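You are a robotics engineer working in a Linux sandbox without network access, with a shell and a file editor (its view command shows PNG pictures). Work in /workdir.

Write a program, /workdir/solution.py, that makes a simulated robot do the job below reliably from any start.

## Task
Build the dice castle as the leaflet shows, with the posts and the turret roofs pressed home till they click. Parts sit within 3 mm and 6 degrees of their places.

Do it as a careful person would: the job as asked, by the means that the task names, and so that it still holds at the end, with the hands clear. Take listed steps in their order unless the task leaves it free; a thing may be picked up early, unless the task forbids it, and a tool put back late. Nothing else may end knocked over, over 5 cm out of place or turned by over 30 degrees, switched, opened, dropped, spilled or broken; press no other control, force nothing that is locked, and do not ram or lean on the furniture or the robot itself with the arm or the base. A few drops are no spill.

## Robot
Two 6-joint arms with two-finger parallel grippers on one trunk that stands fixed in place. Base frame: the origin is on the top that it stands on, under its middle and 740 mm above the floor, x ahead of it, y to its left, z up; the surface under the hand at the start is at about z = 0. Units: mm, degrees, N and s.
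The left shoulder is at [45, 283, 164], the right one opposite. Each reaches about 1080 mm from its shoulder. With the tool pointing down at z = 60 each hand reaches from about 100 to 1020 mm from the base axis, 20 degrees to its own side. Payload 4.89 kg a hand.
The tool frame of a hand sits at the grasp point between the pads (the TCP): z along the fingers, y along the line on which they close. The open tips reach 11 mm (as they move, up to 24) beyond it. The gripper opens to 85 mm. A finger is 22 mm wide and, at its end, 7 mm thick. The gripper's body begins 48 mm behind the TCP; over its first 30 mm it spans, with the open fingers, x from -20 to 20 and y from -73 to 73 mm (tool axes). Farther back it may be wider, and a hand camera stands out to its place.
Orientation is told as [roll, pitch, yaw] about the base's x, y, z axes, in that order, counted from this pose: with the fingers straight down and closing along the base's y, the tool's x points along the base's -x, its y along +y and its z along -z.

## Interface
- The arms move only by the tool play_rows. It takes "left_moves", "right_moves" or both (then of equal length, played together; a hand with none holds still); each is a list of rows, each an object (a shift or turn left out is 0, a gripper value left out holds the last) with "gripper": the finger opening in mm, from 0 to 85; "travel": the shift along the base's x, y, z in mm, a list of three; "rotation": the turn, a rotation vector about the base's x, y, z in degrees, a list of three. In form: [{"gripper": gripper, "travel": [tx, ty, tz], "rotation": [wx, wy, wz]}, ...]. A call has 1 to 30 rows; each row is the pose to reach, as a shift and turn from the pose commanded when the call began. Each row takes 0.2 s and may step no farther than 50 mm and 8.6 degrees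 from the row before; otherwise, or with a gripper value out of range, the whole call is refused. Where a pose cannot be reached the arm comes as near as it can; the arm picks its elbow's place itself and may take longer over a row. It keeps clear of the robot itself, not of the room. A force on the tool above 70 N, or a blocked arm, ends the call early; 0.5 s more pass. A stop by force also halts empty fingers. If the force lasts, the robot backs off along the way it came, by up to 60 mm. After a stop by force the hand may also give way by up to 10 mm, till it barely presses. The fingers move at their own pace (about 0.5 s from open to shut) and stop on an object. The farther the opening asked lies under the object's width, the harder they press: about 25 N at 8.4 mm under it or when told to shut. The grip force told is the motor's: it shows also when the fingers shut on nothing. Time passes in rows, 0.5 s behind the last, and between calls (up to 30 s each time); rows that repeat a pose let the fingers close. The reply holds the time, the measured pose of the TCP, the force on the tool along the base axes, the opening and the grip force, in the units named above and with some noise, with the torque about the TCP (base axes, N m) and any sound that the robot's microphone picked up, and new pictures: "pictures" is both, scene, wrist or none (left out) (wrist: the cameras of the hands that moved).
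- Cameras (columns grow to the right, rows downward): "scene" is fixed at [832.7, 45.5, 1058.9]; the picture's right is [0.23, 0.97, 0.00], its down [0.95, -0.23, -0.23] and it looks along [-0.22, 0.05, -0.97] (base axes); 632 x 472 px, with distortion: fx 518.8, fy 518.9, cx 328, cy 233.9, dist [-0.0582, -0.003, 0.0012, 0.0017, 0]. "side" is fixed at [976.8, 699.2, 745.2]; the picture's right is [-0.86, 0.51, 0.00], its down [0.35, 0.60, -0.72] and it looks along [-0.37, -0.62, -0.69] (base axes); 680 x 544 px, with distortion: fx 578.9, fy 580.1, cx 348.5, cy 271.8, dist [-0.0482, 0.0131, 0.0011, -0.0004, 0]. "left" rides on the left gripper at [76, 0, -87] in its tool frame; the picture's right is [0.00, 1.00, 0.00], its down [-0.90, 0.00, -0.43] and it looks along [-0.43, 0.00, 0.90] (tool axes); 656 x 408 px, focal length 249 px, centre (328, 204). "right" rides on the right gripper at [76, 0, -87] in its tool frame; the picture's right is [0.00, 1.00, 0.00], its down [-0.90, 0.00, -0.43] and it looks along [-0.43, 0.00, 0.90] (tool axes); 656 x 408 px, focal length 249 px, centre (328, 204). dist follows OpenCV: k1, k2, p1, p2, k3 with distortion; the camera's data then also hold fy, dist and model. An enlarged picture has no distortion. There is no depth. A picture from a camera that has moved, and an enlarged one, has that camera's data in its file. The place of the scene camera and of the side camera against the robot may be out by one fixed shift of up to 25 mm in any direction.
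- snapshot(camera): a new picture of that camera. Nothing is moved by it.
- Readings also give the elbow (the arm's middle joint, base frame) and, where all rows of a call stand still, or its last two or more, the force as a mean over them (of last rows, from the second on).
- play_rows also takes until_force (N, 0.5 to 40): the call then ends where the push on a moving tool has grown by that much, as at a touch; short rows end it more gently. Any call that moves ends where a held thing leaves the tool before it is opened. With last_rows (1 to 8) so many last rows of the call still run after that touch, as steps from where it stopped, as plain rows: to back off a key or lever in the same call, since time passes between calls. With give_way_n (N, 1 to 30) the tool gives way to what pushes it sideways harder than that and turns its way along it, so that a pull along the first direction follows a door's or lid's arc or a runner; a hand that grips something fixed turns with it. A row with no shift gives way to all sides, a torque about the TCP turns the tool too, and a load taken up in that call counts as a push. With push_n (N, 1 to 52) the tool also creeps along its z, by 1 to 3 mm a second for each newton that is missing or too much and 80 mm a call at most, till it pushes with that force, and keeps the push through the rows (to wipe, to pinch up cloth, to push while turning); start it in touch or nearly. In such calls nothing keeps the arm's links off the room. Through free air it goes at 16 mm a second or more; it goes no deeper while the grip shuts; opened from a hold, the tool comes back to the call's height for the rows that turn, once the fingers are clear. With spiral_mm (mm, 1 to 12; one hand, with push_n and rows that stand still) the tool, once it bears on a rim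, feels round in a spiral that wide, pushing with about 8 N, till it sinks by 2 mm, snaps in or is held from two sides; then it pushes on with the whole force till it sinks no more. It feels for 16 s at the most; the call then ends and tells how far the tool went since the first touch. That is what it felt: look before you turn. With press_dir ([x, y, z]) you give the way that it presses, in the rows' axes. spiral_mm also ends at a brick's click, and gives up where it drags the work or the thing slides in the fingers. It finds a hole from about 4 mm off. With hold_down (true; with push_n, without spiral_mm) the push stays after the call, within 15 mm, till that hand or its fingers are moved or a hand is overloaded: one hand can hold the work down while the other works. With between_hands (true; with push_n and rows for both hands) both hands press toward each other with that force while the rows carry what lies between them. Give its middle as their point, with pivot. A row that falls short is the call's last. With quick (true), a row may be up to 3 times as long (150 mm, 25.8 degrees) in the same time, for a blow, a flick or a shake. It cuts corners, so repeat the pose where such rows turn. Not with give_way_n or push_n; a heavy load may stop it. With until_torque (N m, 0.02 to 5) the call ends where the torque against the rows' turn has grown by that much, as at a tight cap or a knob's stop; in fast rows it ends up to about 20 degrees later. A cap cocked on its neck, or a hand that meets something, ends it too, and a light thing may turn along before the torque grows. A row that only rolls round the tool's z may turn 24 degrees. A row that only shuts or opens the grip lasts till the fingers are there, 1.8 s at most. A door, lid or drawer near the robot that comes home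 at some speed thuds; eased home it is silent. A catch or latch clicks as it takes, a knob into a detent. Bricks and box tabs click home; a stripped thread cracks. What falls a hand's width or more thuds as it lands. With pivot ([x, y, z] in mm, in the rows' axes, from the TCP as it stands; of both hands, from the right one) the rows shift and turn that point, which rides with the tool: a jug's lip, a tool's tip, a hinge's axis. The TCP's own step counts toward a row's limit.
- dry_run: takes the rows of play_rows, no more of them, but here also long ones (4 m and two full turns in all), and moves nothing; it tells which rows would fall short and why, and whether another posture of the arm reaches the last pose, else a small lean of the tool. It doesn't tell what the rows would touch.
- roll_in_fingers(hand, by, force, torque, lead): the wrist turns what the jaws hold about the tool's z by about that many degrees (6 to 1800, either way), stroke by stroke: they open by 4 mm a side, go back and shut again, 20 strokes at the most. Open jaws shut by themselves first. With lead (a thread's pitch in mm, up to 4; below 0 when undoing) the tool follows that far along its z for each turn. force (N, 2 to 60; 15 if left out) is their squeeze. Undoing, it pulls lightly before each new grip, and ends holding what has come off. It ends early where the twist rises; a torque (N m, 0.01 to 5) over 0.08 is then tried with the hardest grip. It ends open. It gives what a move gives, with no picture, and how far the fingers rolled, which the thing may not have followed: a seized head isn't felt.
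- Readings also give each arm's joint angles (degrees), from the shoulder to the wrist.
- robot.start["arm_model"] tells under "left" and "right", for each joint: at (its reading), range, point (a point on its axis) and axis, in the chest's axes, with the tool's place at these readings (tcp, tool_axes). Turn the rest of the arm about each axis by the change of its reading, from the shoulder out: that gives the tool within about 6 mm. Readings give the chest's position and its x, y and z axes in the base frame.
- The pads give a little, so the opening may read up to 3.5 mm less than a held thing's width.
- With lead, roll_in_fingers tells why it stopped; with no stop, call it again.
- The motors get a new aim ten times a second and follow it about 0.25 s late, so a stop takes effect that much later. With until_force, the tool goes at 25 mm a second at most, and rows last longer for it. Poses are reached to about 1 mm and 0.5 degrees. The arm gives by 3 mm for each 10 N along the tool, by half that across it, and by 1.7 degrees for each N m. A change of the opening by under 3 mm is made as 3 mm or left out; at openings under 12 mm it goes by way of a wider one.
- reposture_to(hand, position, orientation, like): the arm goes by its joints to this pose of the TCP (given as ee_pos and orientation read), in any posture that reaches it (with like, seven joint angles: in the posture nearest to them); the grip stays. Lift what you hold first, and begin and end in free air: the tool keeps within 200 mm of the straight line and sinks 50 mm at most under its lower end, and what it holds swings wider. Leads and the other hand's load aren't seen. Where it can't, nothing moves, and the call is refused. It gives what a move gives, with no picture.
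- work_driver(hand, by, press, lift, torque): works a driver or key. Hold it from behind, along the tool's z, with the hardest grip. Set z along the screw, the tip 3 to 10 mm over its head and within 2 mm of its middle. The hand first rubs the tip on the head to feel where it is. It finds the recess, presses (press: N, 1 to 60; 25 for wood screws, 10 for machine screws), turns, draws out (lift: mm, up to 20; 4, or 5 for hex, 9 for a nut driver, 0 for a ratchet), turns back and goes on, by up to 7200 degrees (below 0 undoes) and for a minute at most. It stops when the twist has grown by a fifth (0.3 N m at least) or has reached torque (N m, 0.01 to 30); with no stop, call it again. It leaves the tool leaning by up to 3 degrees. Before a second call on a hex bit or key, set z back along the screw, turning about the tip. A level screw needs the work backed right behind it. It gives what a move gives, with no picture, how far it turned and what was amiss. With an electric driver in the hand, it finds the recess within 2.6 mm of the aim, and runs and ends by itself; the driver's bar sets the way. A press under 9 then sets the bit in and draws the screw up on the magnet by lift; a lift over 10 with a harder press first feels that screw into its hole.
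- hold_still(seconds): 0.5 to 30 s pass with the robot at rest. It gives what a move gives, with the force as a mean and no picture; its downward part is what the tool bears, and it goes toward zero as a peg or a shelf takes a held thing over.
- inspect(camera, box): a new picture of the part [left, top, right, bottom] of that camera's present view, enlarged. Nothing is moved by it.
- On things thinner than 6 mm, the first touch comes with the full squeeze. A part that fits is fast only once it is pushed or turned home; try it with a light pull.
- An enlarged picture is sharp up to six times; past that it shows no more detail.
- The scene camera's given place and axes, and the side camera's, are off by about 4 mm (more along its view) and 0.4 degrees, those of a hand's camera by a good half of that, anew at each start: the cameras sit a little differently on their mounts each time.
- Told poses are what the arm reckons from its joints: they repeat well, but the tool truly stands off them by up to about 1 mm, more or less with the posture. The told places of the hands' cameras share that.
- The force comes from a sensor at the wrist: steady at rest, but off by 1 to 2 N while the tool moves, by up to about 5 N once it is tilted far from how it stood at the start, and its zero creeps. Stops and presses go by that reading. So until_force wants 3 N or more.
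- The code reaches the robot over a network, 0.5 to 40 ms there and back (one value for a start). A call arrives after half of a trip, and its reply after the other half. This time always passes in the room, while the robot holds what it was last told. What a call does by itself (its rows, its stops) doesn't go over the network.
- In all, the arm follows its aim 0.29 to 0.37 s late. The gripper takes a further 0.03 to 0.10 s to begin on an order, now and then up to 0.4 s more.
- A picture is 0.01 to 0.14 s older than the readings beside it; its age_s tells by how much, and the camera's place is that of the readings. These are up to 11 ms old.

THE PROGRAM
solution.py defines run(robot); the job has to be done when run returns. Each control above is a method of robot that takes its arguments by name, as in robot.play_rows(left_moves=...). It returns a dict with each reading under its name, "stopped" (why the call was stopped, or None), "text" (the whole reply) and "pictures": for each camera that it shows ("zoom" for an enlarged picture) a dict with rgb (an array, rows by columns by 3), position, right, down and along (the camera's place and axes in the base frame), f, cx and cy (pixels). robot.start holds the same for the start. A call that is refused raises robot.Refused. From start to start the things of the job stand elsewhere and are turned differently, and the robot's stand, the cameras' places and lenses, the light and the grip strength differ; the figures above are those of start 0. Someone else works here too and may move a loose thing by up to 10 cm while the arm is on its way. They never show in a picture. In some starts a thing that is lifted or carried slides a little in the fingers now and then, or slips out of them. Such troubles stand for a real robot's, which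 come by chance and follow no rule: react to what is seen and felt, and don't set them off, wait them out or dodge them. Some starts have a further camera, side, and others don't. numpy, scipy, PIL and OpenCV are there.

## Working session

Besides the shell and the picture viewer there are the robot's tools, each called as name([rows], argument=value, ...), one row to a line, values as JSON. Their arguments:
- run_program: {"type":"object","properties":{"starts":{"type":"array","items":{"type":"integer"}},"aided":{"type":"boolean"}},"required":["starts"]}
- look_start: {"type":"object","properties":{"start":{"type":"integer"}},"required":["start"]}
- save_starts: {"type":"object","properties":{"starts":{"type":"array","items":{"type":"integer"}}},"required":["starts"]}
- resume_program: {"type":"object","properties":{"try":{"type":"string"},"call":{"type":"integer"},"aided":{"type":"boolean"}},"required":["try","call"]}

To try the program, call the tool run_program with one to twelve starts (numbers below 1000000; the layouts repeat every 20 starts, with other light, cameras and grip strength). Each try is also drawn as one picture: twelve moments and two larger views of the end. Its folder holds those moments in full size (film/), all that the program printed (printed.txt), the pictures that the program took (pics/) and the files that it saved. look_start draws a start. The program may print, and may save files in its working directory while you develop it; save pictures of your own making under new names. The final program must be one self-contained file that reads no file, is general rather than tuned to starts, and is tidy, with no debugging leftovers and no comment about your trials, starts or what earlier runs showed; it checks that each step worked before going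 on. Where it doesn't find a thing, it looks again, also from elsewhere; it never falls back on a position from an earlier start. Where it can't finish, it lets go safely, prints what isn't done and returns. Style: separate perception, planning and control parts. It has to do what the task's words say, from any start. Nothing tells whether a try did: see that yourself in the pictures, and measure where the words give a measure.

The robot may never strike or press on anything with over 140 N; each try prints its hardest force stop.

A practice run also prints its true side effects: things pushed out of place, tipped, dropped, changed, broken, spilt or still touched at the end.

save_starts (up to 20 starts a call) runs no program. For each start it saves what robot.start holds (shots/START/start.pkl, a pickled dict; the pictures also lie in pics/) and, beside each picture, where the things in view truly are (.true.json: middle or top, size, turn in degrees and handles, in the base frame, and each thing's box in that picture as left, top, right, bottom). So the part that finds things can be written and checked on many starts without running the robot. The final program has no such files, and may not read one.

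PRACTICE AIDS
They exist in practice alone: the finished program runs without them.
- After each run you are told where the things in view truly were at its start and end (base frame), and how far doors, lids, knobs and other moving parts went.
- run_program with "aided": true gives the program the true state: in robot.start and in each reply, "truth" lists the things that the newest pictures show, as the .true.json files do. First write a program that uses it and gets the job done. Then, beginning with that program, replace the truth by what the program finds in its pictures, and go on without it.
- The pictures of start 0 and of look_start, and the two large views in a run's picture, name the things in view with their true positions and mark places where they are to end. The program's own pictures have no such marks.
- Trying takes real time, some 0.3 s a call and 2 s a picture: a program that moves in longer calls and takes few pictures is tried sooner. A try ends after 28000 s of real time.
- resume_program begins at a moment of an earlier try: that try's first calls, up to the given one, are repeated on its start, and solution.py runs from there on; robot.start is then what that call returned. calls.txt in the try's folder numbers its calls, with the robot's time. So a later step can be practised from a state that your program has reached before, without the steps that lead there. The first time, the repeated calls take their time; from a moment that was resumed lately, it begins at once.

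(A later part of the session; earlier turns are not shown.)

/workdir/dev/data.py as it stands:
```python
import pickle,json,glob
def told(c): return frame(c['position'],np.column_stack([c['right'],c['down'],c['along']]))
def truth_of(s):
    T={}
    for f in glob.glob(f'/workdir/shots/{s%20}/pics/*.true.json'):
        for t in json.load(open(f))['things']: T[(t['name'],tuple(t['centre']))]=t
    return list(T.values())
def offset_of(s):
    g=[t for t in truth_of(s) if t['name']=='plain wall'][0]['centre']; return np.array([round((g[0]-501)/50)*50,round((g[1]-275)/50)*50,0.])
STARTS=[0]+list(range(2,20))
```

```bash
cd /workdir; ls -la . src dev; wc -l src/*.py dev/*.py; cat dev/build.sh
```

```text
.:
total 3500
drwxr-xr-x  8 agent agent    4096 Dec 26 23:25 .
drwxr-xr-x 22 root  root     4096 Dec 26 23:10 ..
drwxr-xr-x  2 agent agent    4096 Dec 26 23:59 dev
-rw-r--r--  1 agent agent  671266 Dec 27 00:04 m1.png
-rw-r--r--  1 agent agent 2853432 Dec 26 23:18 m2.png
drwxr-xr-x  2 agent agent    4096 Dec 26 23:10 pics
drwxr-xr-x 13 agent agent    4096 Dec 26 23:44 runs
drwxr-xr-x 21 agent agent    4096 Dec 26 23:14 shots
-rw-r--r--  1 agent agent   18297 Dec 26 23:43 solution.py
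drwxr-xr-x  2 agent agent    4096 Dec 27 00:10 src
drwxr-xr-x  3 agent agent    4096 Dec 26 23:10 start0
-rw-r--r--  1 agent agent     821 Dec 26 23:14 tools_montage.py

dev:
total 64
drwxr-xr-x 2 agent agent 4096 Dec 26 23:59 .
drwxr-xr-x 8 agent agent 4096 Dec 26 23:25 ..
-rw-r--r-- 1 agent agent   62 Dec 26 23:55 build.sh
-rw-r--r-- 1 agent agent  509 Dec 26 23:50 data.py
-rw-r--r-- 1 agent agent 1929 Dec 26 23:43 dbg.py
-rw-r--r-- 1 agent agent 3754 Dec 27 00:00 dbg2.py
-rw-r--r-- 1 agent agent 1054 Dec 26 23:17 e1.py
-rw-r--r-- 1 agent agent 1392 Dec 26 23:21 e2.py
-rw-r--r-- 1 agent agent 1989 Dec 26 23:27 e3.py
-rw-r--r-- 1 agent agent 1159 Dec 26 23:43 e4.py
-rw-r--r-- 1 agent agent 3353 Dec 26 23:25 kin.py
-rw-r--r-- 1 agent agent 3241 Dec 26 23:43 kitp.py
-rw-r--r-- 1 agent agent 3200 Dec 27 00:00 leaflets.pkl
-rw-r--r-- 1 agent agent 2799 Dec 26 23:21 lib0.py
-rw-r--r-- 1 agent agent 3055 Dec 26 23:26 lib1.py
-rw-r--r-- 1 agent agent 1092 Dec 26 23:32 rect.py

src:
total 92
drwxr-xr-x 2 agent agent  4096 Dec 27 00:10 .
drwxr-xr-x 8 agent agent  4096 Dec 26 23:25 ..
-rw-r--r-- 1 agent agent  2469 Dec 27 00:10 a_geometry.py
-rw-r--r-- 1 agent agent  6200 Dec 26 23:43 b_shapes.py
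-rw-r--r-- 1 agent agent  7363 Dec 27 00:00 c_kit.py
-rw-r--r-- 1 agent agent 15811 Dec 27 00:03 d_fit.py
-rw-r--r-- 1 agent agent 16070 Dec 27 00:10 e_find.py
-rw-r--r-- 1 agent agent 11951 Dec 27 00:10 f_plan.py
-rw-r--r-- 1 agent agent  9377 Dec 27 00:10 g_choose.py
-rw-r--r-- 1 agent agent  6943 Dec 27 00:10 h_control.py
    84 src/a_geometry.py
   122 src/b_shapes.py
   140 src/c_kit.py
   287 src/d_fit.py
   284 src/e_find.py
   210 src/f_plan.py
   173 src/g_choose.py
   149 src/h_control.py
    10 dev/data.py
    34 dev/dbg.py
    59 dev/dbg2.py
    20 dev/e1.py
    28 dev/e2.py
    35 dev/e3.py
    19 dev/e4.py
    54 dev/kin.py
    42 dev/kitp.py
    50 dev/lib0.py
    54 dev/lib1.py
    15 dev/rect.py
  1869 total
cd /workdir; cat src/*.py dev/data.py dev/dbg2.py > /tmp/k.py
```

```bash
cd /workdir; cat src/a_geometry.py src/b_shapes.py src/c_kit.py
```

```text
"""Builds the dice castle with two arms and their hand cameras.

Parts of this file: geometry, the kit's shapes, perception, planning, control, the job.
Poses are 4x4 matrices in the robot's base frame; units are mm, degrees, N and s.
"""
import collections
import functools
import itertools

import cv2
import numpy as np
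from scipy import ndimage
from scipy.optimize import least_squares
from scipy.spatial import ConvexHull, cKDTree
from scipy.spatial.distance import cdist
from scipy.spatial.transform import Rotation


# ======================================================================================
# Geometry
# ======================================================================================

X, Y, Z = np.eye(3)


def frame(position=(0, 0, 0), axes=None):
    pose = np.eye(4)
    pose[:3, 3] = position
    if axes is not None:
        pose[:3, :3] = axes
    return pose


def shift(x=0.0, y=0.0, z=0.0):
    return frame((x, y, z))


def turn(axis, degrees=1.0):
    """Rotation about an axis through the origin; the axis' length scales the angle."""
    return frame(axes=cv2.Rodrigues(np.radians(degrees) * np.asarray(axis, float))[0])


def inverse(pose):
    return frame(-pose[:3, :3].T @ pose[:3, 3], pose[:3, :3].T)


def apply(pose, points):
    return np.asarray(points, float) @ pose[:3, :3].T + pose[:3, 3]


def unit(vector):
    vector = np.asarray(vector, float)
    return vector / np.maximum(np.linalg.norm(vector, axis=-1, keepdims=True), 1e-12)


def turn_between(start, end):
    """Rotation vector (degrees, base axes) that takes one pose's axes to another's."""
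    return Rotation.from_matrix(end[:3, :3] @ start[:3, :3].T).as_rotvec(degrees=True)


def angle_between(a, b):
    return float(np.degrees(np.arccos(np.clip(unit(a) @ unit(b), -1, 1))))


def gap_between(a, b):
    """Distance and angle between two poses."""
    return float(np.linalg.norm(a[:3, 3] - b[:3, 3])), float(np.linalg.norm(turn_between(a, b)))


def blend(start, end, share):
    pose = turn(turn_between(start, end), share) @ start
    pose[:3, 3] = start[:3, 3] + share * (end[:3, 3] - start[:3, 3])
    return pose


def align(source, target):
    """The smallest rotation that takes one direction to another."""
    axis = np.cross(source, target)
    if np.linalg.norm(axis) < 1e-9:
        axis = np.cross(source, X if abs(unit(source)[0]) < 0.9 else Y)
    return turn(unit(axis), angle_between(source, target))


HAND_DOWN = turn(Y, 180)


# ======================================================================================
# Shapes: unions of convex solids
# ======================================================================================

class Solid:
    """A convex piece of one colour."""

    def __init__(self, points, paint):
        hull = ConvexHull(points)
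        self.paint = paint
        self.points, self.triangles = hull.points, hull.simplices
        self.vertices = hull.points[hull.vertices]
        self.planes = np.unique(np.round(hull.equations, 5), axis=0)
        self.edges = []
        for i, (corners, neighbours) in enumerate(zip(hull.simplices, hull.neighbors)):
            for k, j in enumerate(neighbours):
                normals = hull.equations[[i, j], :3]
                if j > i and normals[0] @ normals[1] < 0.9999:
                    self.edges.append((*hull.points[np.delete(corners, k)], *normals))


def box(xs, ys, zs, paint="grey"):
    return Solid(np.array(list(itertools.product(xs, ys, zs)), float), paint)


def slab(outline, ys, paint):
    """An outline of (x, z) points drawn out along y."""
    return Solid(np.array([(x, y, z) for x, z in outline for y in ys], float), paint)


def circle(radius, x=0.0, y=0.0, z=0.0, sides=32):
    angle = np.arange(sides) * 2 * np.pi / sides
    return np.column_stack([x + radius * np.cos(angle), y + radius * np.sin(angle), np.full(sides, z)])


def square(half, x=0.0, y=0.0, z=0.0):
    return np.array([(x + i * half, y + j * half, z) for i, j in ((1, 1), (-1, 1), (-1, -1), (1, -1))])


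def lathe(profile, paint="grey", x=0.0, y=0.0, sides=32):
    """A round solid from (radius, z) points."""
    return Solid(np.vstack([circle(radius, x, y, z, sides) for radius, z in profile]), paint)


Edges = collections.namedtuple("Edges", "point along left right inward rounded paint")


class Shape:
    """A thing's solids, the outlines of its holes, and points sampled on its edges and skin."""

    EDGE_STEP = 1.5

    def __init__(self, solids, holes=(), skin_step=4.0):
        self.solids = solids
        self.vertices = np.vstack([solid.vertices for solid in solids])
        self.low, self.high = self.vertices.min(axis=0), self.vertices.max(axis=0)
        self.centre = (self.low + self.high) / 2
        self.radius = float(np.linalg.norm(self.vertices - self.centre, axis=1).max())
        self.planes = np.vstack([solid.planes for solid in solids])
        self.first_plane = np.cumsum([0] + [len(solid.planes) for solid in solids[:-1]])
        self.holes, self.skin_step = holes, skin_step

    def depth(self, points):
        """How far points lie outside (above 0) or inside (below 0); never more than the true distance."""
        heights = points @ self.planes[:, :3].T + self.planes[:, 3]
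        return np.maximum.reduceat(heights, self.first_plane, axis=-1).min(axis=-1)

    def clearance(self, points, cap):
        points = points[np.all((points > self.low - cap) & (points < self.high + cap), axis=1)]
        return min(cap, float(self.depth(points).min())) if len(points) else cap

    def edges(self):
        lines = [(*edge, -unit(edge[2] + edge[3]), solid.paint) for solid in self.solids for edge in solid.edges]
        for loop in self.holes:
            lines += [(a, b, Z, -Z, unit((a + b) / 2 - loop.mean(axis=0)), self.solids[0].paint)
                      for a, b in zip(loop, np.roll(loop, 1, axis=0))]
        rows, paints, carried = [], [], 0.0
        for a, b, left, right, inward, paint in lines:
            carried += np.linalg.norm(b - a) / self.EDGE_STEP
            count, carried = int(carried), carried % 1
            for share in (np.arange(count) + 0.5) / max(count, 1):
                rows.append((a + share * (b - a), unit(b - a), left, right, inward))
                paints.append(paint)
        point, along, left, right, inward = np.array(rows).transpose(1, 0, 2)
        rounded = np.sum(left * right, axis=1) > np.cos(np.radians(13))
        # An edge of one solid is no edge of the whole where other solids bury it or run flush with it.
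        angle = (np.arange(36) + 0.27) * np.pi / 18
        ring = (np.cos(angle)[:, None, None] * inward + np.sin(angle)[:, None, None] * np.cross(along, inward))
        filled = sum(self.depth(point + 0.1 * probe) < 0 for probe in ring)
        is_hole = np.sum(left * right, axis=1) < -0.999
        keep = is_hole | np.where(rounded, filled < 20, (np.abs(filled - 18) > 1) & (filled < 35))
        return Edges(*(values[keep] for values in (point, along, left, right, inward, rounded, np.array(paints))))

    def skin(self):
        points = [self.vertices]
        for solid in self.solids:
            for corners in solid.points[solid.triangles]:
                steps = int(np.ptp(corners, axis=0).max() / self.skin_step * 1.5) + 1
                i, j = np.triu_indices(steps + 1)
                points.append(np.column_stack([i, j - i, steps - j]) @ corners / steps)
        points = np.vstack(points)
        return points[np.unique(np.round(points / self.skin_step), axis=0, return_index=True)[1]]

    def hides(self, points, eye):
        """Which points (in the shape's frame) the shape covers, seen from the eye."""
        hidden = np.zeros(len(points), bool)
        rays = eye - points
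        share = np.clip(np.sum((self.centre - points) * rays, axis=1) / np.sum(rays * rays, axis=1), 0, 1)
        near = np.linalg.norm(points + share[:, None] * rays - self.centre, axis=1) < self.radius + 1
        if near.any():
            normals = self.planes[:, :3].T.astype(np.float32)
            height = points[near].astype(np.float32) @ normals + (self.planes[:, 3] + 0.06).astype(np.float32)
            rate = rays[near].astype(np.float32) @ normals
            reach = -height / np.where(np.abs(rate) < 1e-6, np.float32(1e-6), rate)
            enter = np.maximum.reduceat(np.where(rate <= -1e-6, reach, 0), self.first_plane, axis=1)
            leave = np.minimum.reduceat(np.where(rate > -1e-6, reach, 1), self.first_plane, axis=1)
            hidden[near] = np.any(np.maximum(enter, 0) < np.minimum(leave, 1), axis=1)
        return hidden


# ======================================================================================
# The kit: its parts, where the leaflet puts them, and how each can be held
# ======================================================================================
# A part's origin is the point that comes to rest on its seat; z is up, x is toward the tray.

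CORNERS = [(-36, -36), (-36, 36), (36, -36), (36, 36)]
SOCKETS = [(133.6, -47.5, 9), (133.6, 47.5, 9)]
BASE_HEIGHT, POCKET_DEPTH, MAT_THICKNESS = 14, 10, 6
POST_HEIGHT, LOW_WALL, HIGH_WALL, TURRET_HEIGHT, STAND_HEIGHT = 112, 100, 111, 18, 62
LEAFLET_WIDTH, LEAFLET_LENGTH, LEAFLET_LEAN = 420, 300, 60


def base_shape():
    heights = (-BASE_HEIGHT, 7)
    solids = [box((-50, 50), (-52, 52), (-BASE_HEIGHT, 0)), box((133.5, 138), (-52, 52), heights),
              box((50, 138), (-52, 52), (-BASE_HEIGHT, -9), "felt")]
    for x, y, z in SOCKETS:
        solids += [box((50, 138), (y, np.sign(y) * 52), heights), lathe([(9, -BASE_HEIGHT), (9, z)], x=x, y=y)]
    return Shape(solids, [square(25.5)] + [square(5.2, *at) for at in CORNERS] + [circle(3.4, *at) for at in SOCKETS])


def post_shape():
    solids = [box((-4, 4), (-4, 4), (0, POST_HEIGHT)),
              Solid(np.vstack([square(5), square(5, z=-8.5), square(4, z=-10)]), "grey"),
              lathe([(3.7, POST_HEIGHT), (3.7, 114.5), (1.6, 120)])]
    grooves = ((2, 0), (2, POST_HEIGHT - 3.5), (2.9, POST_HEIGHT))
    rib = np.array([(x, y, z) for groove, z in grooves for x in (groove, 8) for y in (groove, 8)])
    return Shape(solids + [Solid(rib * (i, j, 1), "grey") for i in (-1, 1) for j in (-1, 1)])


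def wall_shape(height, gate=0, prints=()):
    def sheet(left, right, foot, top):
        outline = [(x, z) for x in (-1.5, 1.5) for z in (foot or 2, top)] + [(x, foot) for x in (-0.5, 0.5)]
        return slab(outline, (left, right), "pale")
    legs = [sheet(side * 20, side * 31.5, 0, gate) for side in (-1, 1)] if gate else []
    marks = [box((-1.5, 1.5), (-6, 6), heights, paint) for paint, heights in prints]
    return Shape([sheet(-31.5, 31.5, gate, height)] + legs + marks)


def baffle_shape(drop, paint):
    outlines = [[(-5, 0), (5, 0), (5, 11), (-5, 11)],
                [(-5, 0), (-2, 0), (-2, -10), (-4.2, -12.6), (-5, -12.6)],
                [(2, 0), (5, 0), (5, -drop - 3.3), (2, -drop - 1.9)],
                [(5, -drop), (5, -drop - 3.3), (38, -drop - 15.4), (38, -drop - 18.7)]]
    return Shape([slab(outline, (-27, 27), paint) for outline in outlines])


def ring_shape():
    solids = []
    for x, y in CORNERS:
        solids += [lathe([(11, 0), (11, TURRET_HEIGHT)], x=x, y=y),
                   lathe([(3.3, TURRET_HEIGHT), (3.3, 23), (2.4, 25)], x=x, y=y)]
    pieces = [((-36, 36), (0, 12))] + [((middle - 4, middle + 4), (12, 18)) for middle in (-16.2, 0, 16.2)]
    for across, (along, heights) in itertools.product(((-40.5, -31.5), (31.5, 40.5)), pieces):
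        solids += [box(along, across, heights), box(across, along, heights)]
    return Shape(solids)


def banner_shape():
    flag = [(x, y, z) for x in (-2.5, 2.5) for y, z in ((0, 29.5), (10, 37), (-10, 37), (10, 61), (-10, 61))]
    return Shape([lathe([(3, 0), (3, -10.5), (2.2, -12)], "yellow"), lathe([(6.5, 0), (6.5, 15)], "yellow"),
                  lathe([(2, 15), (2, 64)], "yellow"), Solid(np.array(flag, float), "blue")])


def on_leaflet(across, up):
    """Points of the leaflet's leaning board, from the middle of its lower edge."""
    lean = np.radians(LEAFLET_LEAN)
    return np.multiply.outer(across, Y) + np.multiply.outer(up, (-np.cos(lean), 0, np.sin(lean)))


def leaflet_shape():
    corners = on_leaflet(np.array([-0.5, -0.5, 0.5, 0.5]) * LEAFLET_WIDTH, np.array([0, 1, 0, 1]) * LEAFLET_LENGTH)
    return Shape([Solid(np.vstack([corners, corners - 3 * X]), "paper")], skin_step=8)


# Where a part can be held: the middle between the pads, the line on which they close, the part's width there,
# the best direction for the fingers to point in, and how far the tips may reach beyond the middle (best first).
Grip = collections.namedtuple("Grip", "middle closing width pointing depths")


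class Kind:
    """A sort of thing: its shape, the directions that can point down when it lies loose, the holder that it
    may stand in, how many turns about z leave it the same, and its grips (best first)."""

    def __init__(self, name, shape, lies, turns=1, grips=(), holder=None):
        self.name, self.shape, self.turns, self.grips = name, shape, turns, grips
        self.holder = holder and Shape([holder])
        self.rests = [(align(unit(down), -Z), shape) for down in lies]
        if holder:
            self.rests.append((np.eye(4), Shape(shape.solids + [holder], shape.holes)))
        self.slender = bool(holder) and len(lies) == 1
        self.symmetries = [turn(Z, 360 * i / turns) for i in range(turns)]


def wall_kind(name, height, **features):
    grips = [Grip((0, 0, height - 10), X, 3, -Z, (10,)), Grip((0, 0, 45), Y, 63, X, (8, 0.6))]
    return Kind(name, wall_shape(height, **features), [X], 2, grips, box((-5, 5), (-35, 35), (0, 14), "pale"))


def baffle_kind(paint, drop):
    grips = [Grip((0, 0, 3), X, 10, -Z, (8,)), Grip((8, 0, -drop), Y, 54, -X, (6, 0)),
             Grip((28, 0, -drop - 12.4), unit((0.42, 0, 0.91)), 3, unit((-0.91, 0, 0.42)), (6,))]
    lies = [(-np.sin(angle), 0, -np.cos(angle)) for angle in np.radians([30, 45, 60, 74, 90, 180, 210, 235])]
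    return Kind(paint + " baffle", baffle_shape(drop, paint), lies + [Y, -Y], 1, grips, STAND_PLATE)


STAND_PLATE = box((-1.5, 1.5), (-31.5, 31.5), (-STAND_HEIGHT, 0), "pale")
STAND = Kind("stand", Shape([STAND_PLATE]), [-Z], 2)
LEAFLET = Kind("leaflet", leaflet_shape(), [-Z])
BASE = Kind("base", base_shape(), [-Z])
RAMP = Kind("ramp", Shape([slab([(25, 0), (25, 10), (-20, 40), (-25, 40), (-25, 0)], (-25, 25), "brown")]),
            [-Z, -X, Y, -Y, (30, 0, 45)], 1,
            [Grip((-8, 0, 22), Y, 50, -Z, (8, 3)), Grip((0, 0, 8), X, 50, -Z, (5,)), Grip((-20, 0, 20), Z, 40, X, (4,))])
POST = Kind("post", post_shape(), [X], 4, [Grip((0, 0, z), Y, 16, -Z, (12, 5)) for z in (100, 60)],
            box((-10, 10), (-10, 10), (-10, 0), "pale"))
GATE = wall_kind("gate wall", LOW_WALL, gate=33, prints=[("blue", (62, 78))])
PLAIN = wall_kind("plain wall", LOW_WALL)
WINDOW = wall_kind("window wall", HIGH_WALL, prints=[("grey", (50, 72))])
ORANGE, YELLOW = baffle_kind("orange", 35.4), baffle_kind("yellow", 11.6)
RING = Kind("ring", ring_shape(), [-Z, Z], 4, [Grip((36, 0, 10), X, 9, -Z, (7,))])
ROOF = Kind("roof", Shape([lathe([(11, 0), (11, 10)], "red"), lathe([(12.5, 10), (1.2, 33)], "red")], [circle(3.5)]),
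            [-Z, (23, 0, 11.3)], 24, [Grip((0, 0, 10), Y, 25, -Z, (7, 4))])
BANNER = Kind("banner", banner_shape(), [X], 2,
              [Grip((0, 0, 54), X, 5, -Z, (11,)), Grip((0, 0, 9), Y, 13, X, (5,)), Grip((0, 0, 50), Y, 20, X, (3,))],
              lathe([(9, -12), (9, 0)], "pale"))
KIT = {BASE: 1, RAMP: 1, POST: 4, PLAIN: 1, GATE: 1, WINDOW: 2, ORANGE: 1, YELLOW: 1, RING: 1, ROOF: 4, BANNER: 2}


class Thing:
    def __init__(self, kind, pose, shape=None):
        self.kind, self.pose, self.shape = kind, pose, shape or kind.shape

    @property
    def centre(self):
        return apply(self.pose, self.shape.centre)

    def __iter__(self):
        return iter((self.shape, self.pose))
```

```bash
cd /workdir; cat src/d_fit.py
```

```text
# ======================================================================================
# Perception: pictures, and fitting a shape to their edges
# ======================================================================================

# Each paint from lit to shaded, as log(red/green), log(blue/green) and log brightness against the mat's colour,
# with how far a colour may stray from that line.
PAINTS = {
    "mat": ([(0.10, 0.06, 0.4), (0.0, 0.03, 0.0), (-0.4, 0.0, -0.9)], 0.10),
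    "wood": ([(0.69, 0.01, 0.9), (0.81, -0.20, 0.25), (0.93, -0.38, -0.3)], 0.045),
    "pale": ([(0.52, 0.26, 1.0), (0.61, 0.12, 0.55), (0.66, 0.05, -0.1)], 0.055),
    "grey": ([(0.53, 0.35, 0.4), (0.54, 0.34, -0.4)], 0.06),
    "dark": ([(0.55, 0.33, -0.5), (0.58, 0.28, -2.2)], 0.17),
    "brown": ([(0.88, -0.03, 0.15), (1.10, -0.30, -0.6), (1.30, -0.60, -1.5)], 0.07),
    "orange": ([(1.08, -0.35, 0.4), (1.27, -1.0, -0.25), (1.5, -1.6, -0.9)], 0.11),
    "yellow": ([(0.66, -0.6, 0.65), (0.72, -1.25, 0.0), (0.8, -1.7, -0.7)], 0.13),
    "red": ([(1.6, 0.05, -0.1), (2.2, 0.07, -0.8), (2.5, 0.0, -1.6)], 0.16),
    "felt": ([(1.1, 0.26, 0.1), (1.95, 0.36, -1.1)], 0.08),
    "blue": ([(0.1, 0.72, 0.2), (-0.9, 1.1, -1.0)], 0.18),
}
LOOKS_LIKE = {"pale": {"pale": 1, "wood": 0.25, "grey": 0.3}, "paper": {"pale": 1, "grey": 1},
              "grey": {"grey": 1, "dark": 1}}


def log_colours(rgb):
    return np.log(rgb.astype(np.float32) + 4)


def mat_colour(pictures):
    """The mat's colour as a camera shows it, which tells that camera's gain and colour cast."""
    colours = np.vstack([log_colours(picture["rgb"][::3, ::3]).reshape(-1, 3) for picture in pictures])
    green = (colours[:, 1] > colours[:, 0] + 0.3) & (colours[:, 1] > colours[:, 2] + 0.08) & (colours[:, 1] > 3.6)
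    return np.median(colours[green], axis=0) if green.sum() > 300 else np.log([72, 125, 95])


class Palette:
    """A table from colours to the chance that they show each paint."""

    LOW, STEP, COUNT = np.array([-1.4, -2.0, -2.6]), np.array([0.03, 0.03, 0.12]), (150, 120, 34)
    SCALE = np.array([1, 1, 0.35])      # brightness varies more than hue

    def __init__(self):
        grid = (self.LOW + np.indices(self.COUNT).reshape(3, -1).T * self.STEP) * self.SCALE
        self.chances = {}
        for name, (line, stray) in PAINTS.items():
            line = np.array(line) * self.SCALE
            misses = [grid - a - np.clip((grid - a) @ (b - a) / np.sum((b - a) ** 2), 0, 1)[:, None] * (b - a)
                      for a, b in zip(line, line[1:])]
            miss = np.min(np.sum(np.square(misses), axis=2), axis=0) / stray ** 2
            self.chances[name] = np.float32((1 + miss / 6) ** -4 / stray)
        total = sum(self.chances.values()) + 0.01
        self.chances = {name: chance / total for name, chance in self.chances.items()}

    def entries(self, rgb, mat):
        colours = cv2.GaussianBlur(log_colours(rgb), (0, 0), 0.6) - np.float32(mat)
        features = colours @ np.float32([[1, 0, 1 / 3], [-1, -1, 1 / 3], [0, 1, 1 / 3]])
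        index = np.rint((features - self.LOW) / self.STEP).astype(int)
        return np.ravel_multi_index(tuple(np.moveaxis(index, -1, 0)), self.COUNT, mode="clip")


PALETTE = Palette()


class View:
    """A picture with its camera's pose, the mat's colour in it, and the solid things known to stand in its way."""

    def __init__(self, picture, camera, mat, screens=()):
        self.rgb, self.camera, self.mat, self.screens = picture["rgb"], camera, mat, list(screens)
        self.focal = picture["f"]
        self.middle = np.array([picture["cx"], picture["cy"]]) - 0.5
        self.size = np.array(self.rgb.shape[1::-1])
        self._slopes, self._cache = {}, {}

    def project(self, points):
        local = apply(inverse(self.camera), points)
        return self.middle + self.focal * local[..., :2] / np.maximum(local[..., 2:], 1.0)

    def ray(self, pixels):
        flat = (np.asarray(pixels, float) - self.middle) / self.focal
        return unit(np.concatenate([flat, np.ones_like(flat[..., :1])], axis=-1) @ self.camera[:3, :3].T)

    def on_level(self, pixels, z):
        rays = self.ray(pixels)
        return self.camera[:3, 3] + rays * (z - self.camera[2, 3]) / np.minimum(rays[..., 2:], -1e-3)

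    def contains(self, pixels, border=0):
        return np.all((pixels >= border) & (pixels <= self.size - 1 - border), axis=-1)

    def screened(self, points, others=()):
        """Which points the hands or the given (shape, pose) pairs cover."""
        hidden = np.zeros(len(points), bool)
        for shape, pose in [*self.screens, *others]:
            back = inverse(pose)
            hidden[~hidden] = shape.hides(apply(back, points[~hidden]), apply(back, self.camera[:3, 3]))
        return hidden

    def slopes(self, blur):
        """Colour gradients along x and y at a scale, and the level of their noise."""
        if blur not in self._slopes:
            image = cv2.GaussianBlur(np.log(self.rgb.astype(np.float32) + 25), (0, 0), blur)
            dx, dy = (cv2.Sobel(image, cv2.CV_32F, i, 1 - i, scale=blur / 8) for i in (1, 0))
            self._slopes[blur] = dx, dy, float(np.median(np.linalg.norm(dx[::4, ::4], axis=2))) + 0.002
        return self._slopes[blur]

    def paint(self, name):
        """How well each pixel matches a paint, from 0 to 1."""
        if "entries" not in self._cache:
            self._cache["entries"] = PALETTE.entries(self.rgb, self.mat)
        if name not in self._cache:
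            self._cache[name] = sum(share * PALETTE.chances[paint][self._cache["entries"]]
                                    for paint, share in LOOKS_LIKE.get(name, {name: 1}).items())
        return self._cache[name]

    def outline(self, solid, pose):
        """The corners, in pixels, of the outline of as much of a solid as lies before the camera."""
        points = apply(pose, solid.vertices)
        ahead = lambda points: apply(inverse(self.camera), points)[:, 2] > 10
        if not ahead(points).all():
            points = apply(pose, np.linspace(*np.array(solid.edges).transpose(1, 0, 2)[:2], 8)).reshape(-1, 3)
            points = points[ahead(points)]
        return cv2.convexHull(np.float32(self.project(points)))[:, 0] if len(points) > 2 else np.zeros((0, 2))

    def open_pixels(self):
        """1 where no screen covers the picture, else 0."""
        if "open" not in self._cache:
            self._cache["open"] = mask = np.ones(self.rgb.shape[:2], np.float32)
            outlines = [self.outline(solid, pose) for shape, pose in self.screens for solid in shape.solids]
            for outline in filter(len, outlines):
                cv2.fillConvexPoly(mask, np.int32(outline), 0)
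        return self._cache["open"]

    def homography(self, corner, cell):
        """From the cells of a level grid with that corner to pixels."""
        lens = np.array([[self.focal, 0, self.middle[0]], [0, self.focal, self.middle[1]], [0, 0, 1]])
        return lens @ inverse(self.camera)[:3] @ np.column_stack([(cell, 0, 0, 0), (0, cell, 0, 0), (*corner, 1)])


def sample(image, pixels):
    pixels = np.asarray(pixels, np.float32)
    grid = pixels.reshape(len(pixels), -1, 2)
    values = cv2.remap(image, grid[..., 0], grid[..., 1], cv2.INTER_LINEAR, borderMode=cv2.BORDER_REPLICATE)
    return values.reshape(pixels.shape[:-1] + image.shape[2:])


def spread(mm, degrees, axes=None):
    """A pose's uncertainty: columns are shifts and turns of one standard deviation."""
    axes = np.eye(3) if axes is None else axes[:3, :3]
    columns = np.zeros((6, 6))
    columns[:3, :3], columns[3:, 3:] = axes * np.broadcast_to(mm, 3), axes * np.broadcast_to(degrees, 3)
    return columns


def nudged(pose, twist, pivot):
    return shift(*(pivot + twist[:3])) @ turn(twist[3:]) @ shift(*-pivot) @ pose


class EdgeMatches:
    """The visible edge points of a posed shape in a view, each with the picture's edges near it."""

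    CANDIDATES = 4

    def __init__(self, shape, pose, view, others, most):
        self.view, edges = view, shape.edges
        eye = apply(inverse(pose), view.camera[:3, 3])
        sight = eye - edges.point
        faces = np.sum(sight * edges.left, axis=1), np.sum(sight * edges.right, axis=1)
        wanted = np.where(edges.rounded, faces[0] * faces[1] <= 0, np.maximum(*faces) > 0)
        wanted &= np.abs(np.sum(unit(sight) * edges.along, axis=1)) < 0.97
        wanted &= view.contains(view.project(apply(pose, edges.point)), 3)
        index = np.flatnonzero(wanted)
        index = index[::len(index) // (2 * most) + 1]
        index = index[~shape.hides(edges.point[index], eye)]
        index = index[~view.screened(apply(pose, edges.point[index]), others)]
        self.count, self.local, self.paints = len(index), edges.point[index], edges.paint[index]
        self.points = apply(pose, self.local)
        self.pixels = view.project(self.points)
        step = lambda directions: view.project(self.points + 0.1 * directions @ pose[:3, :3].T) - self.pixels
        self.normals = unit(step(edges.along[index]))[:, ::-1] * (1, -1)
        self.normals *= np.where(np.sum(step(edges.inward[index]) * self.normals, axis=1) > 0, 1, -1)[:, None]
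        # How many pixels a point moves across its edge for a millimetre along each base axis.
        self.pull = np.stack([np.sum((view.project(self.points + 0.01 * axis) - self.pixels) * self.normals, axis=1)
                              for axis in (X, Y, Z)], axis=1) * 100

    def jacobian(self, pivot):
        return np.hstack([self.pull, np.radians(np.cross(self.points - pivot, self.pull))])

    def search(self, reach):
        """Finds the edges within reach (pixels) that have the part's paint on their inner side."""
        self.blur = blur = 1 if reach <= 16 else 2 if reach <= 36 else 4
        offsets = np.arange(-int(reach / blur) - 1, int(reach / blur) + 2) * float(blur)
        pixels = self.pixels[:, None] + offsets[:, None] * self.normals[:, None]
        dx, dy, noise = self.view.slopes(blur)
        dx, dy, (nx, ny) = sample(dx, pixels), sample(dy, pixels), self.normals.T[:, :, None, None]
        across, along = np.linalg.norm(dx * nx + dy * ny, axis=2), np.linalg.norm(dx * ny - dy * nx, axis=2)
        before, here, after = across[:, :-2], across[:, 1:-1], across[:, 2:]
        is_edge = (here > before) & (here >= after) & (here > 2.5 * noise) & (here > 1.8 * along[:, 1:-1])
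        strength = np.where(is_edge & self.view.contains(pixels[:, 1:-1], 1), here / (here + 6 * noise), 0)
        inner = pixels[:, 1:-1] + (1.5 + 1.5 * blur) * self.normals[:, None]
        for name in set(self.paints):
            rows = self.paints == name
            strength[rows] *= 0.2 + 0.8 * sample(self.view.paint(name), inner[rows])
        place = offsets[1:-1] + blur * (before - after) / np.minimum(2 * (before - 2 * here + after), -1e-9)
        best = np.argsort(-strength, axis=1)[:, :self.CANDIDATES]
        self.strength = np.take_along_axis(strength, best, 1)
        self.offsets = np.where(self.strength > 0, np.take_along_axis(place, best, 1), 1e3)


class Fit:
    """The pose of a rigid group of (shape, pose) pairs from the edges in some views, given the guess' uncertainty.

    pose is that of the first; support is the share of the visible edges that the pictures confirm.
    """

    STAGES = (1.0, 0.3, 0.08, 0.0)
    INDEPENDENT = 30        # the edge points of a view count as this many separate measurements

    def __init__(self, group, uncertainty, views, others=(), stages=STAGES, most=350, pivot=None):
        group = [tuple(member) for member in group]
        self.pose, self.motion = group[0][1], np.eye(4)
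        self.support = self.quality = self.surprise = 0.0
        self.covariance = uncertainty @ uncertainty.T
        pivot = apply(self.pose, group[0][0].centre) if pivot is None else pivot
        state, dice = np.zeros(6), np.random.default_rng(0)
        for scale in stages:
            moved = [(shape, self.motion @ pose) for shape, pose in group]
            found = [[EdgeMatches(shape, pose, view, [*moved[:i], *moved[i + 1:], *others], most)
                      for i, (shape, pose) in enumerate(moved)] for view in views]
            self.matches, weights = [], []
            for in_view in found:
                count = sum(matches.count for matches in in_view)
                self.matches += [matches for matches in in_view if matches.count and count >= 8]
                weights += [self.INDEPENDENT / max(count, 100)] * (count if count >= 8 else 0)
            if not self.matches:
                return
            slopes = [matches.jacobian(apply(self.motion, pivot)) @ uncertainty for matches in self.matches]
            for matches, slope in zip(self.matches, slopes):
                matches.search(np.clip(2.5 * scale * np.percentile(np.linalg.norm(slope, axis=1), 80), 5, 90))
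            self._slope, self._weight = np.vstack(slopes), np.array(weights)
            self._offsets = np.vstack([matches.offsets for matches in self.matches])
            self._strength = np.vstack([matches.strength for matches in self.matches])
            self._blur = np.concatenate([np.full(matches.count, matches.blur) for matches in self.matches])
            steps = [self._descend(start, state) for start in self._starts(scale, state, dice)]
            step = max(steps, key=lambda step: self._merit(step[None], state, 1.0)[0])
            state = state + step
            self.motion = nudged(np.eye(4), uncertainty @ state, pivot)
            self.pose = self.motion @ group[0][1]
        self.residuals, self.weights = self._nearest(step, 1.0)
        self.support = float(np.mean((np.abs(self.residuals) < 1.6) & (self.weights > 0.04)))
        self.quality = float(np.mean(self.weights))
        self.covariance = uncertainty @ np.linalg.inv(self._normal_matrix(self.weights)) @ uncertainty.T
        self.surprise = float(np.linalg.norm(state))

    def _starts(self, scale, state, dice):
        """The standing pose and the most promising of many random ones near it."""
        starts = np.zeros((1, 6))
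        if scale > 0:
            tries = dice.normal(size=(900, 6)) * scale * dice.uniform(0.4, 1.4, (900, 1))
            for keep in (30, 5):
                tries = tries[np.argsort(-self._merit(tries, state, 2.5, stride=3))[:keep]]
                if keep > 5:
                    tries = np.repeat(tries, 20, axis=0) + dice.normal(size=(20 * keep, 6)) * scale * 0.25
            starts = np.vstack([starts, tries])
        return starts

    def _merit(self, steps, state, width, stride=1):
        rows = slice(None, None, stride)
        moved = (steps @ self._slope[rows].T).astype(np.float32)
        miss = (self._offsets[rows].astype(np.float32) - moved[..., None]) / (width * self._blur[rows, None])
        hit = np.max(self._strength[rows] / (1 + miss * miss), axis=2)
        return 6 * stride * hit @ self._weight[rows] - 0.5 * np.sum((state + steps) ** 2, axis=1)

    def _nearest(self, step, width):
        miss = self._offsets - (self._slope @ step)[:, None]
        weights = self._strength / (1 + (miss / (width * self._blur[:, None])) ** 2) ** 2
        rows, best = np.arange(len(miss)), np.argmax(weights, axis=1)
        return miss[rows, best], weights[rows, best]

    def _normal_matrix(self, weights):
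        return np.eye(6) + self._slope.T @ (self._slope * (weights * self._weight * 4 / self._blur ** 2)[:, None])

    def _descend(self, step, state):
        for width in (3, 2.5, 2, 1.5, 1.2, 1, 1, 1):
            miss, weights = self._nearest(step, width)
            push = self._slope.T @ (weights * self._weight * 4 / self._blur ** 2 * miss) - (state + step)
            step = step + np.linalg.solve(self._normal_matrix(weights), push)
        return step
```

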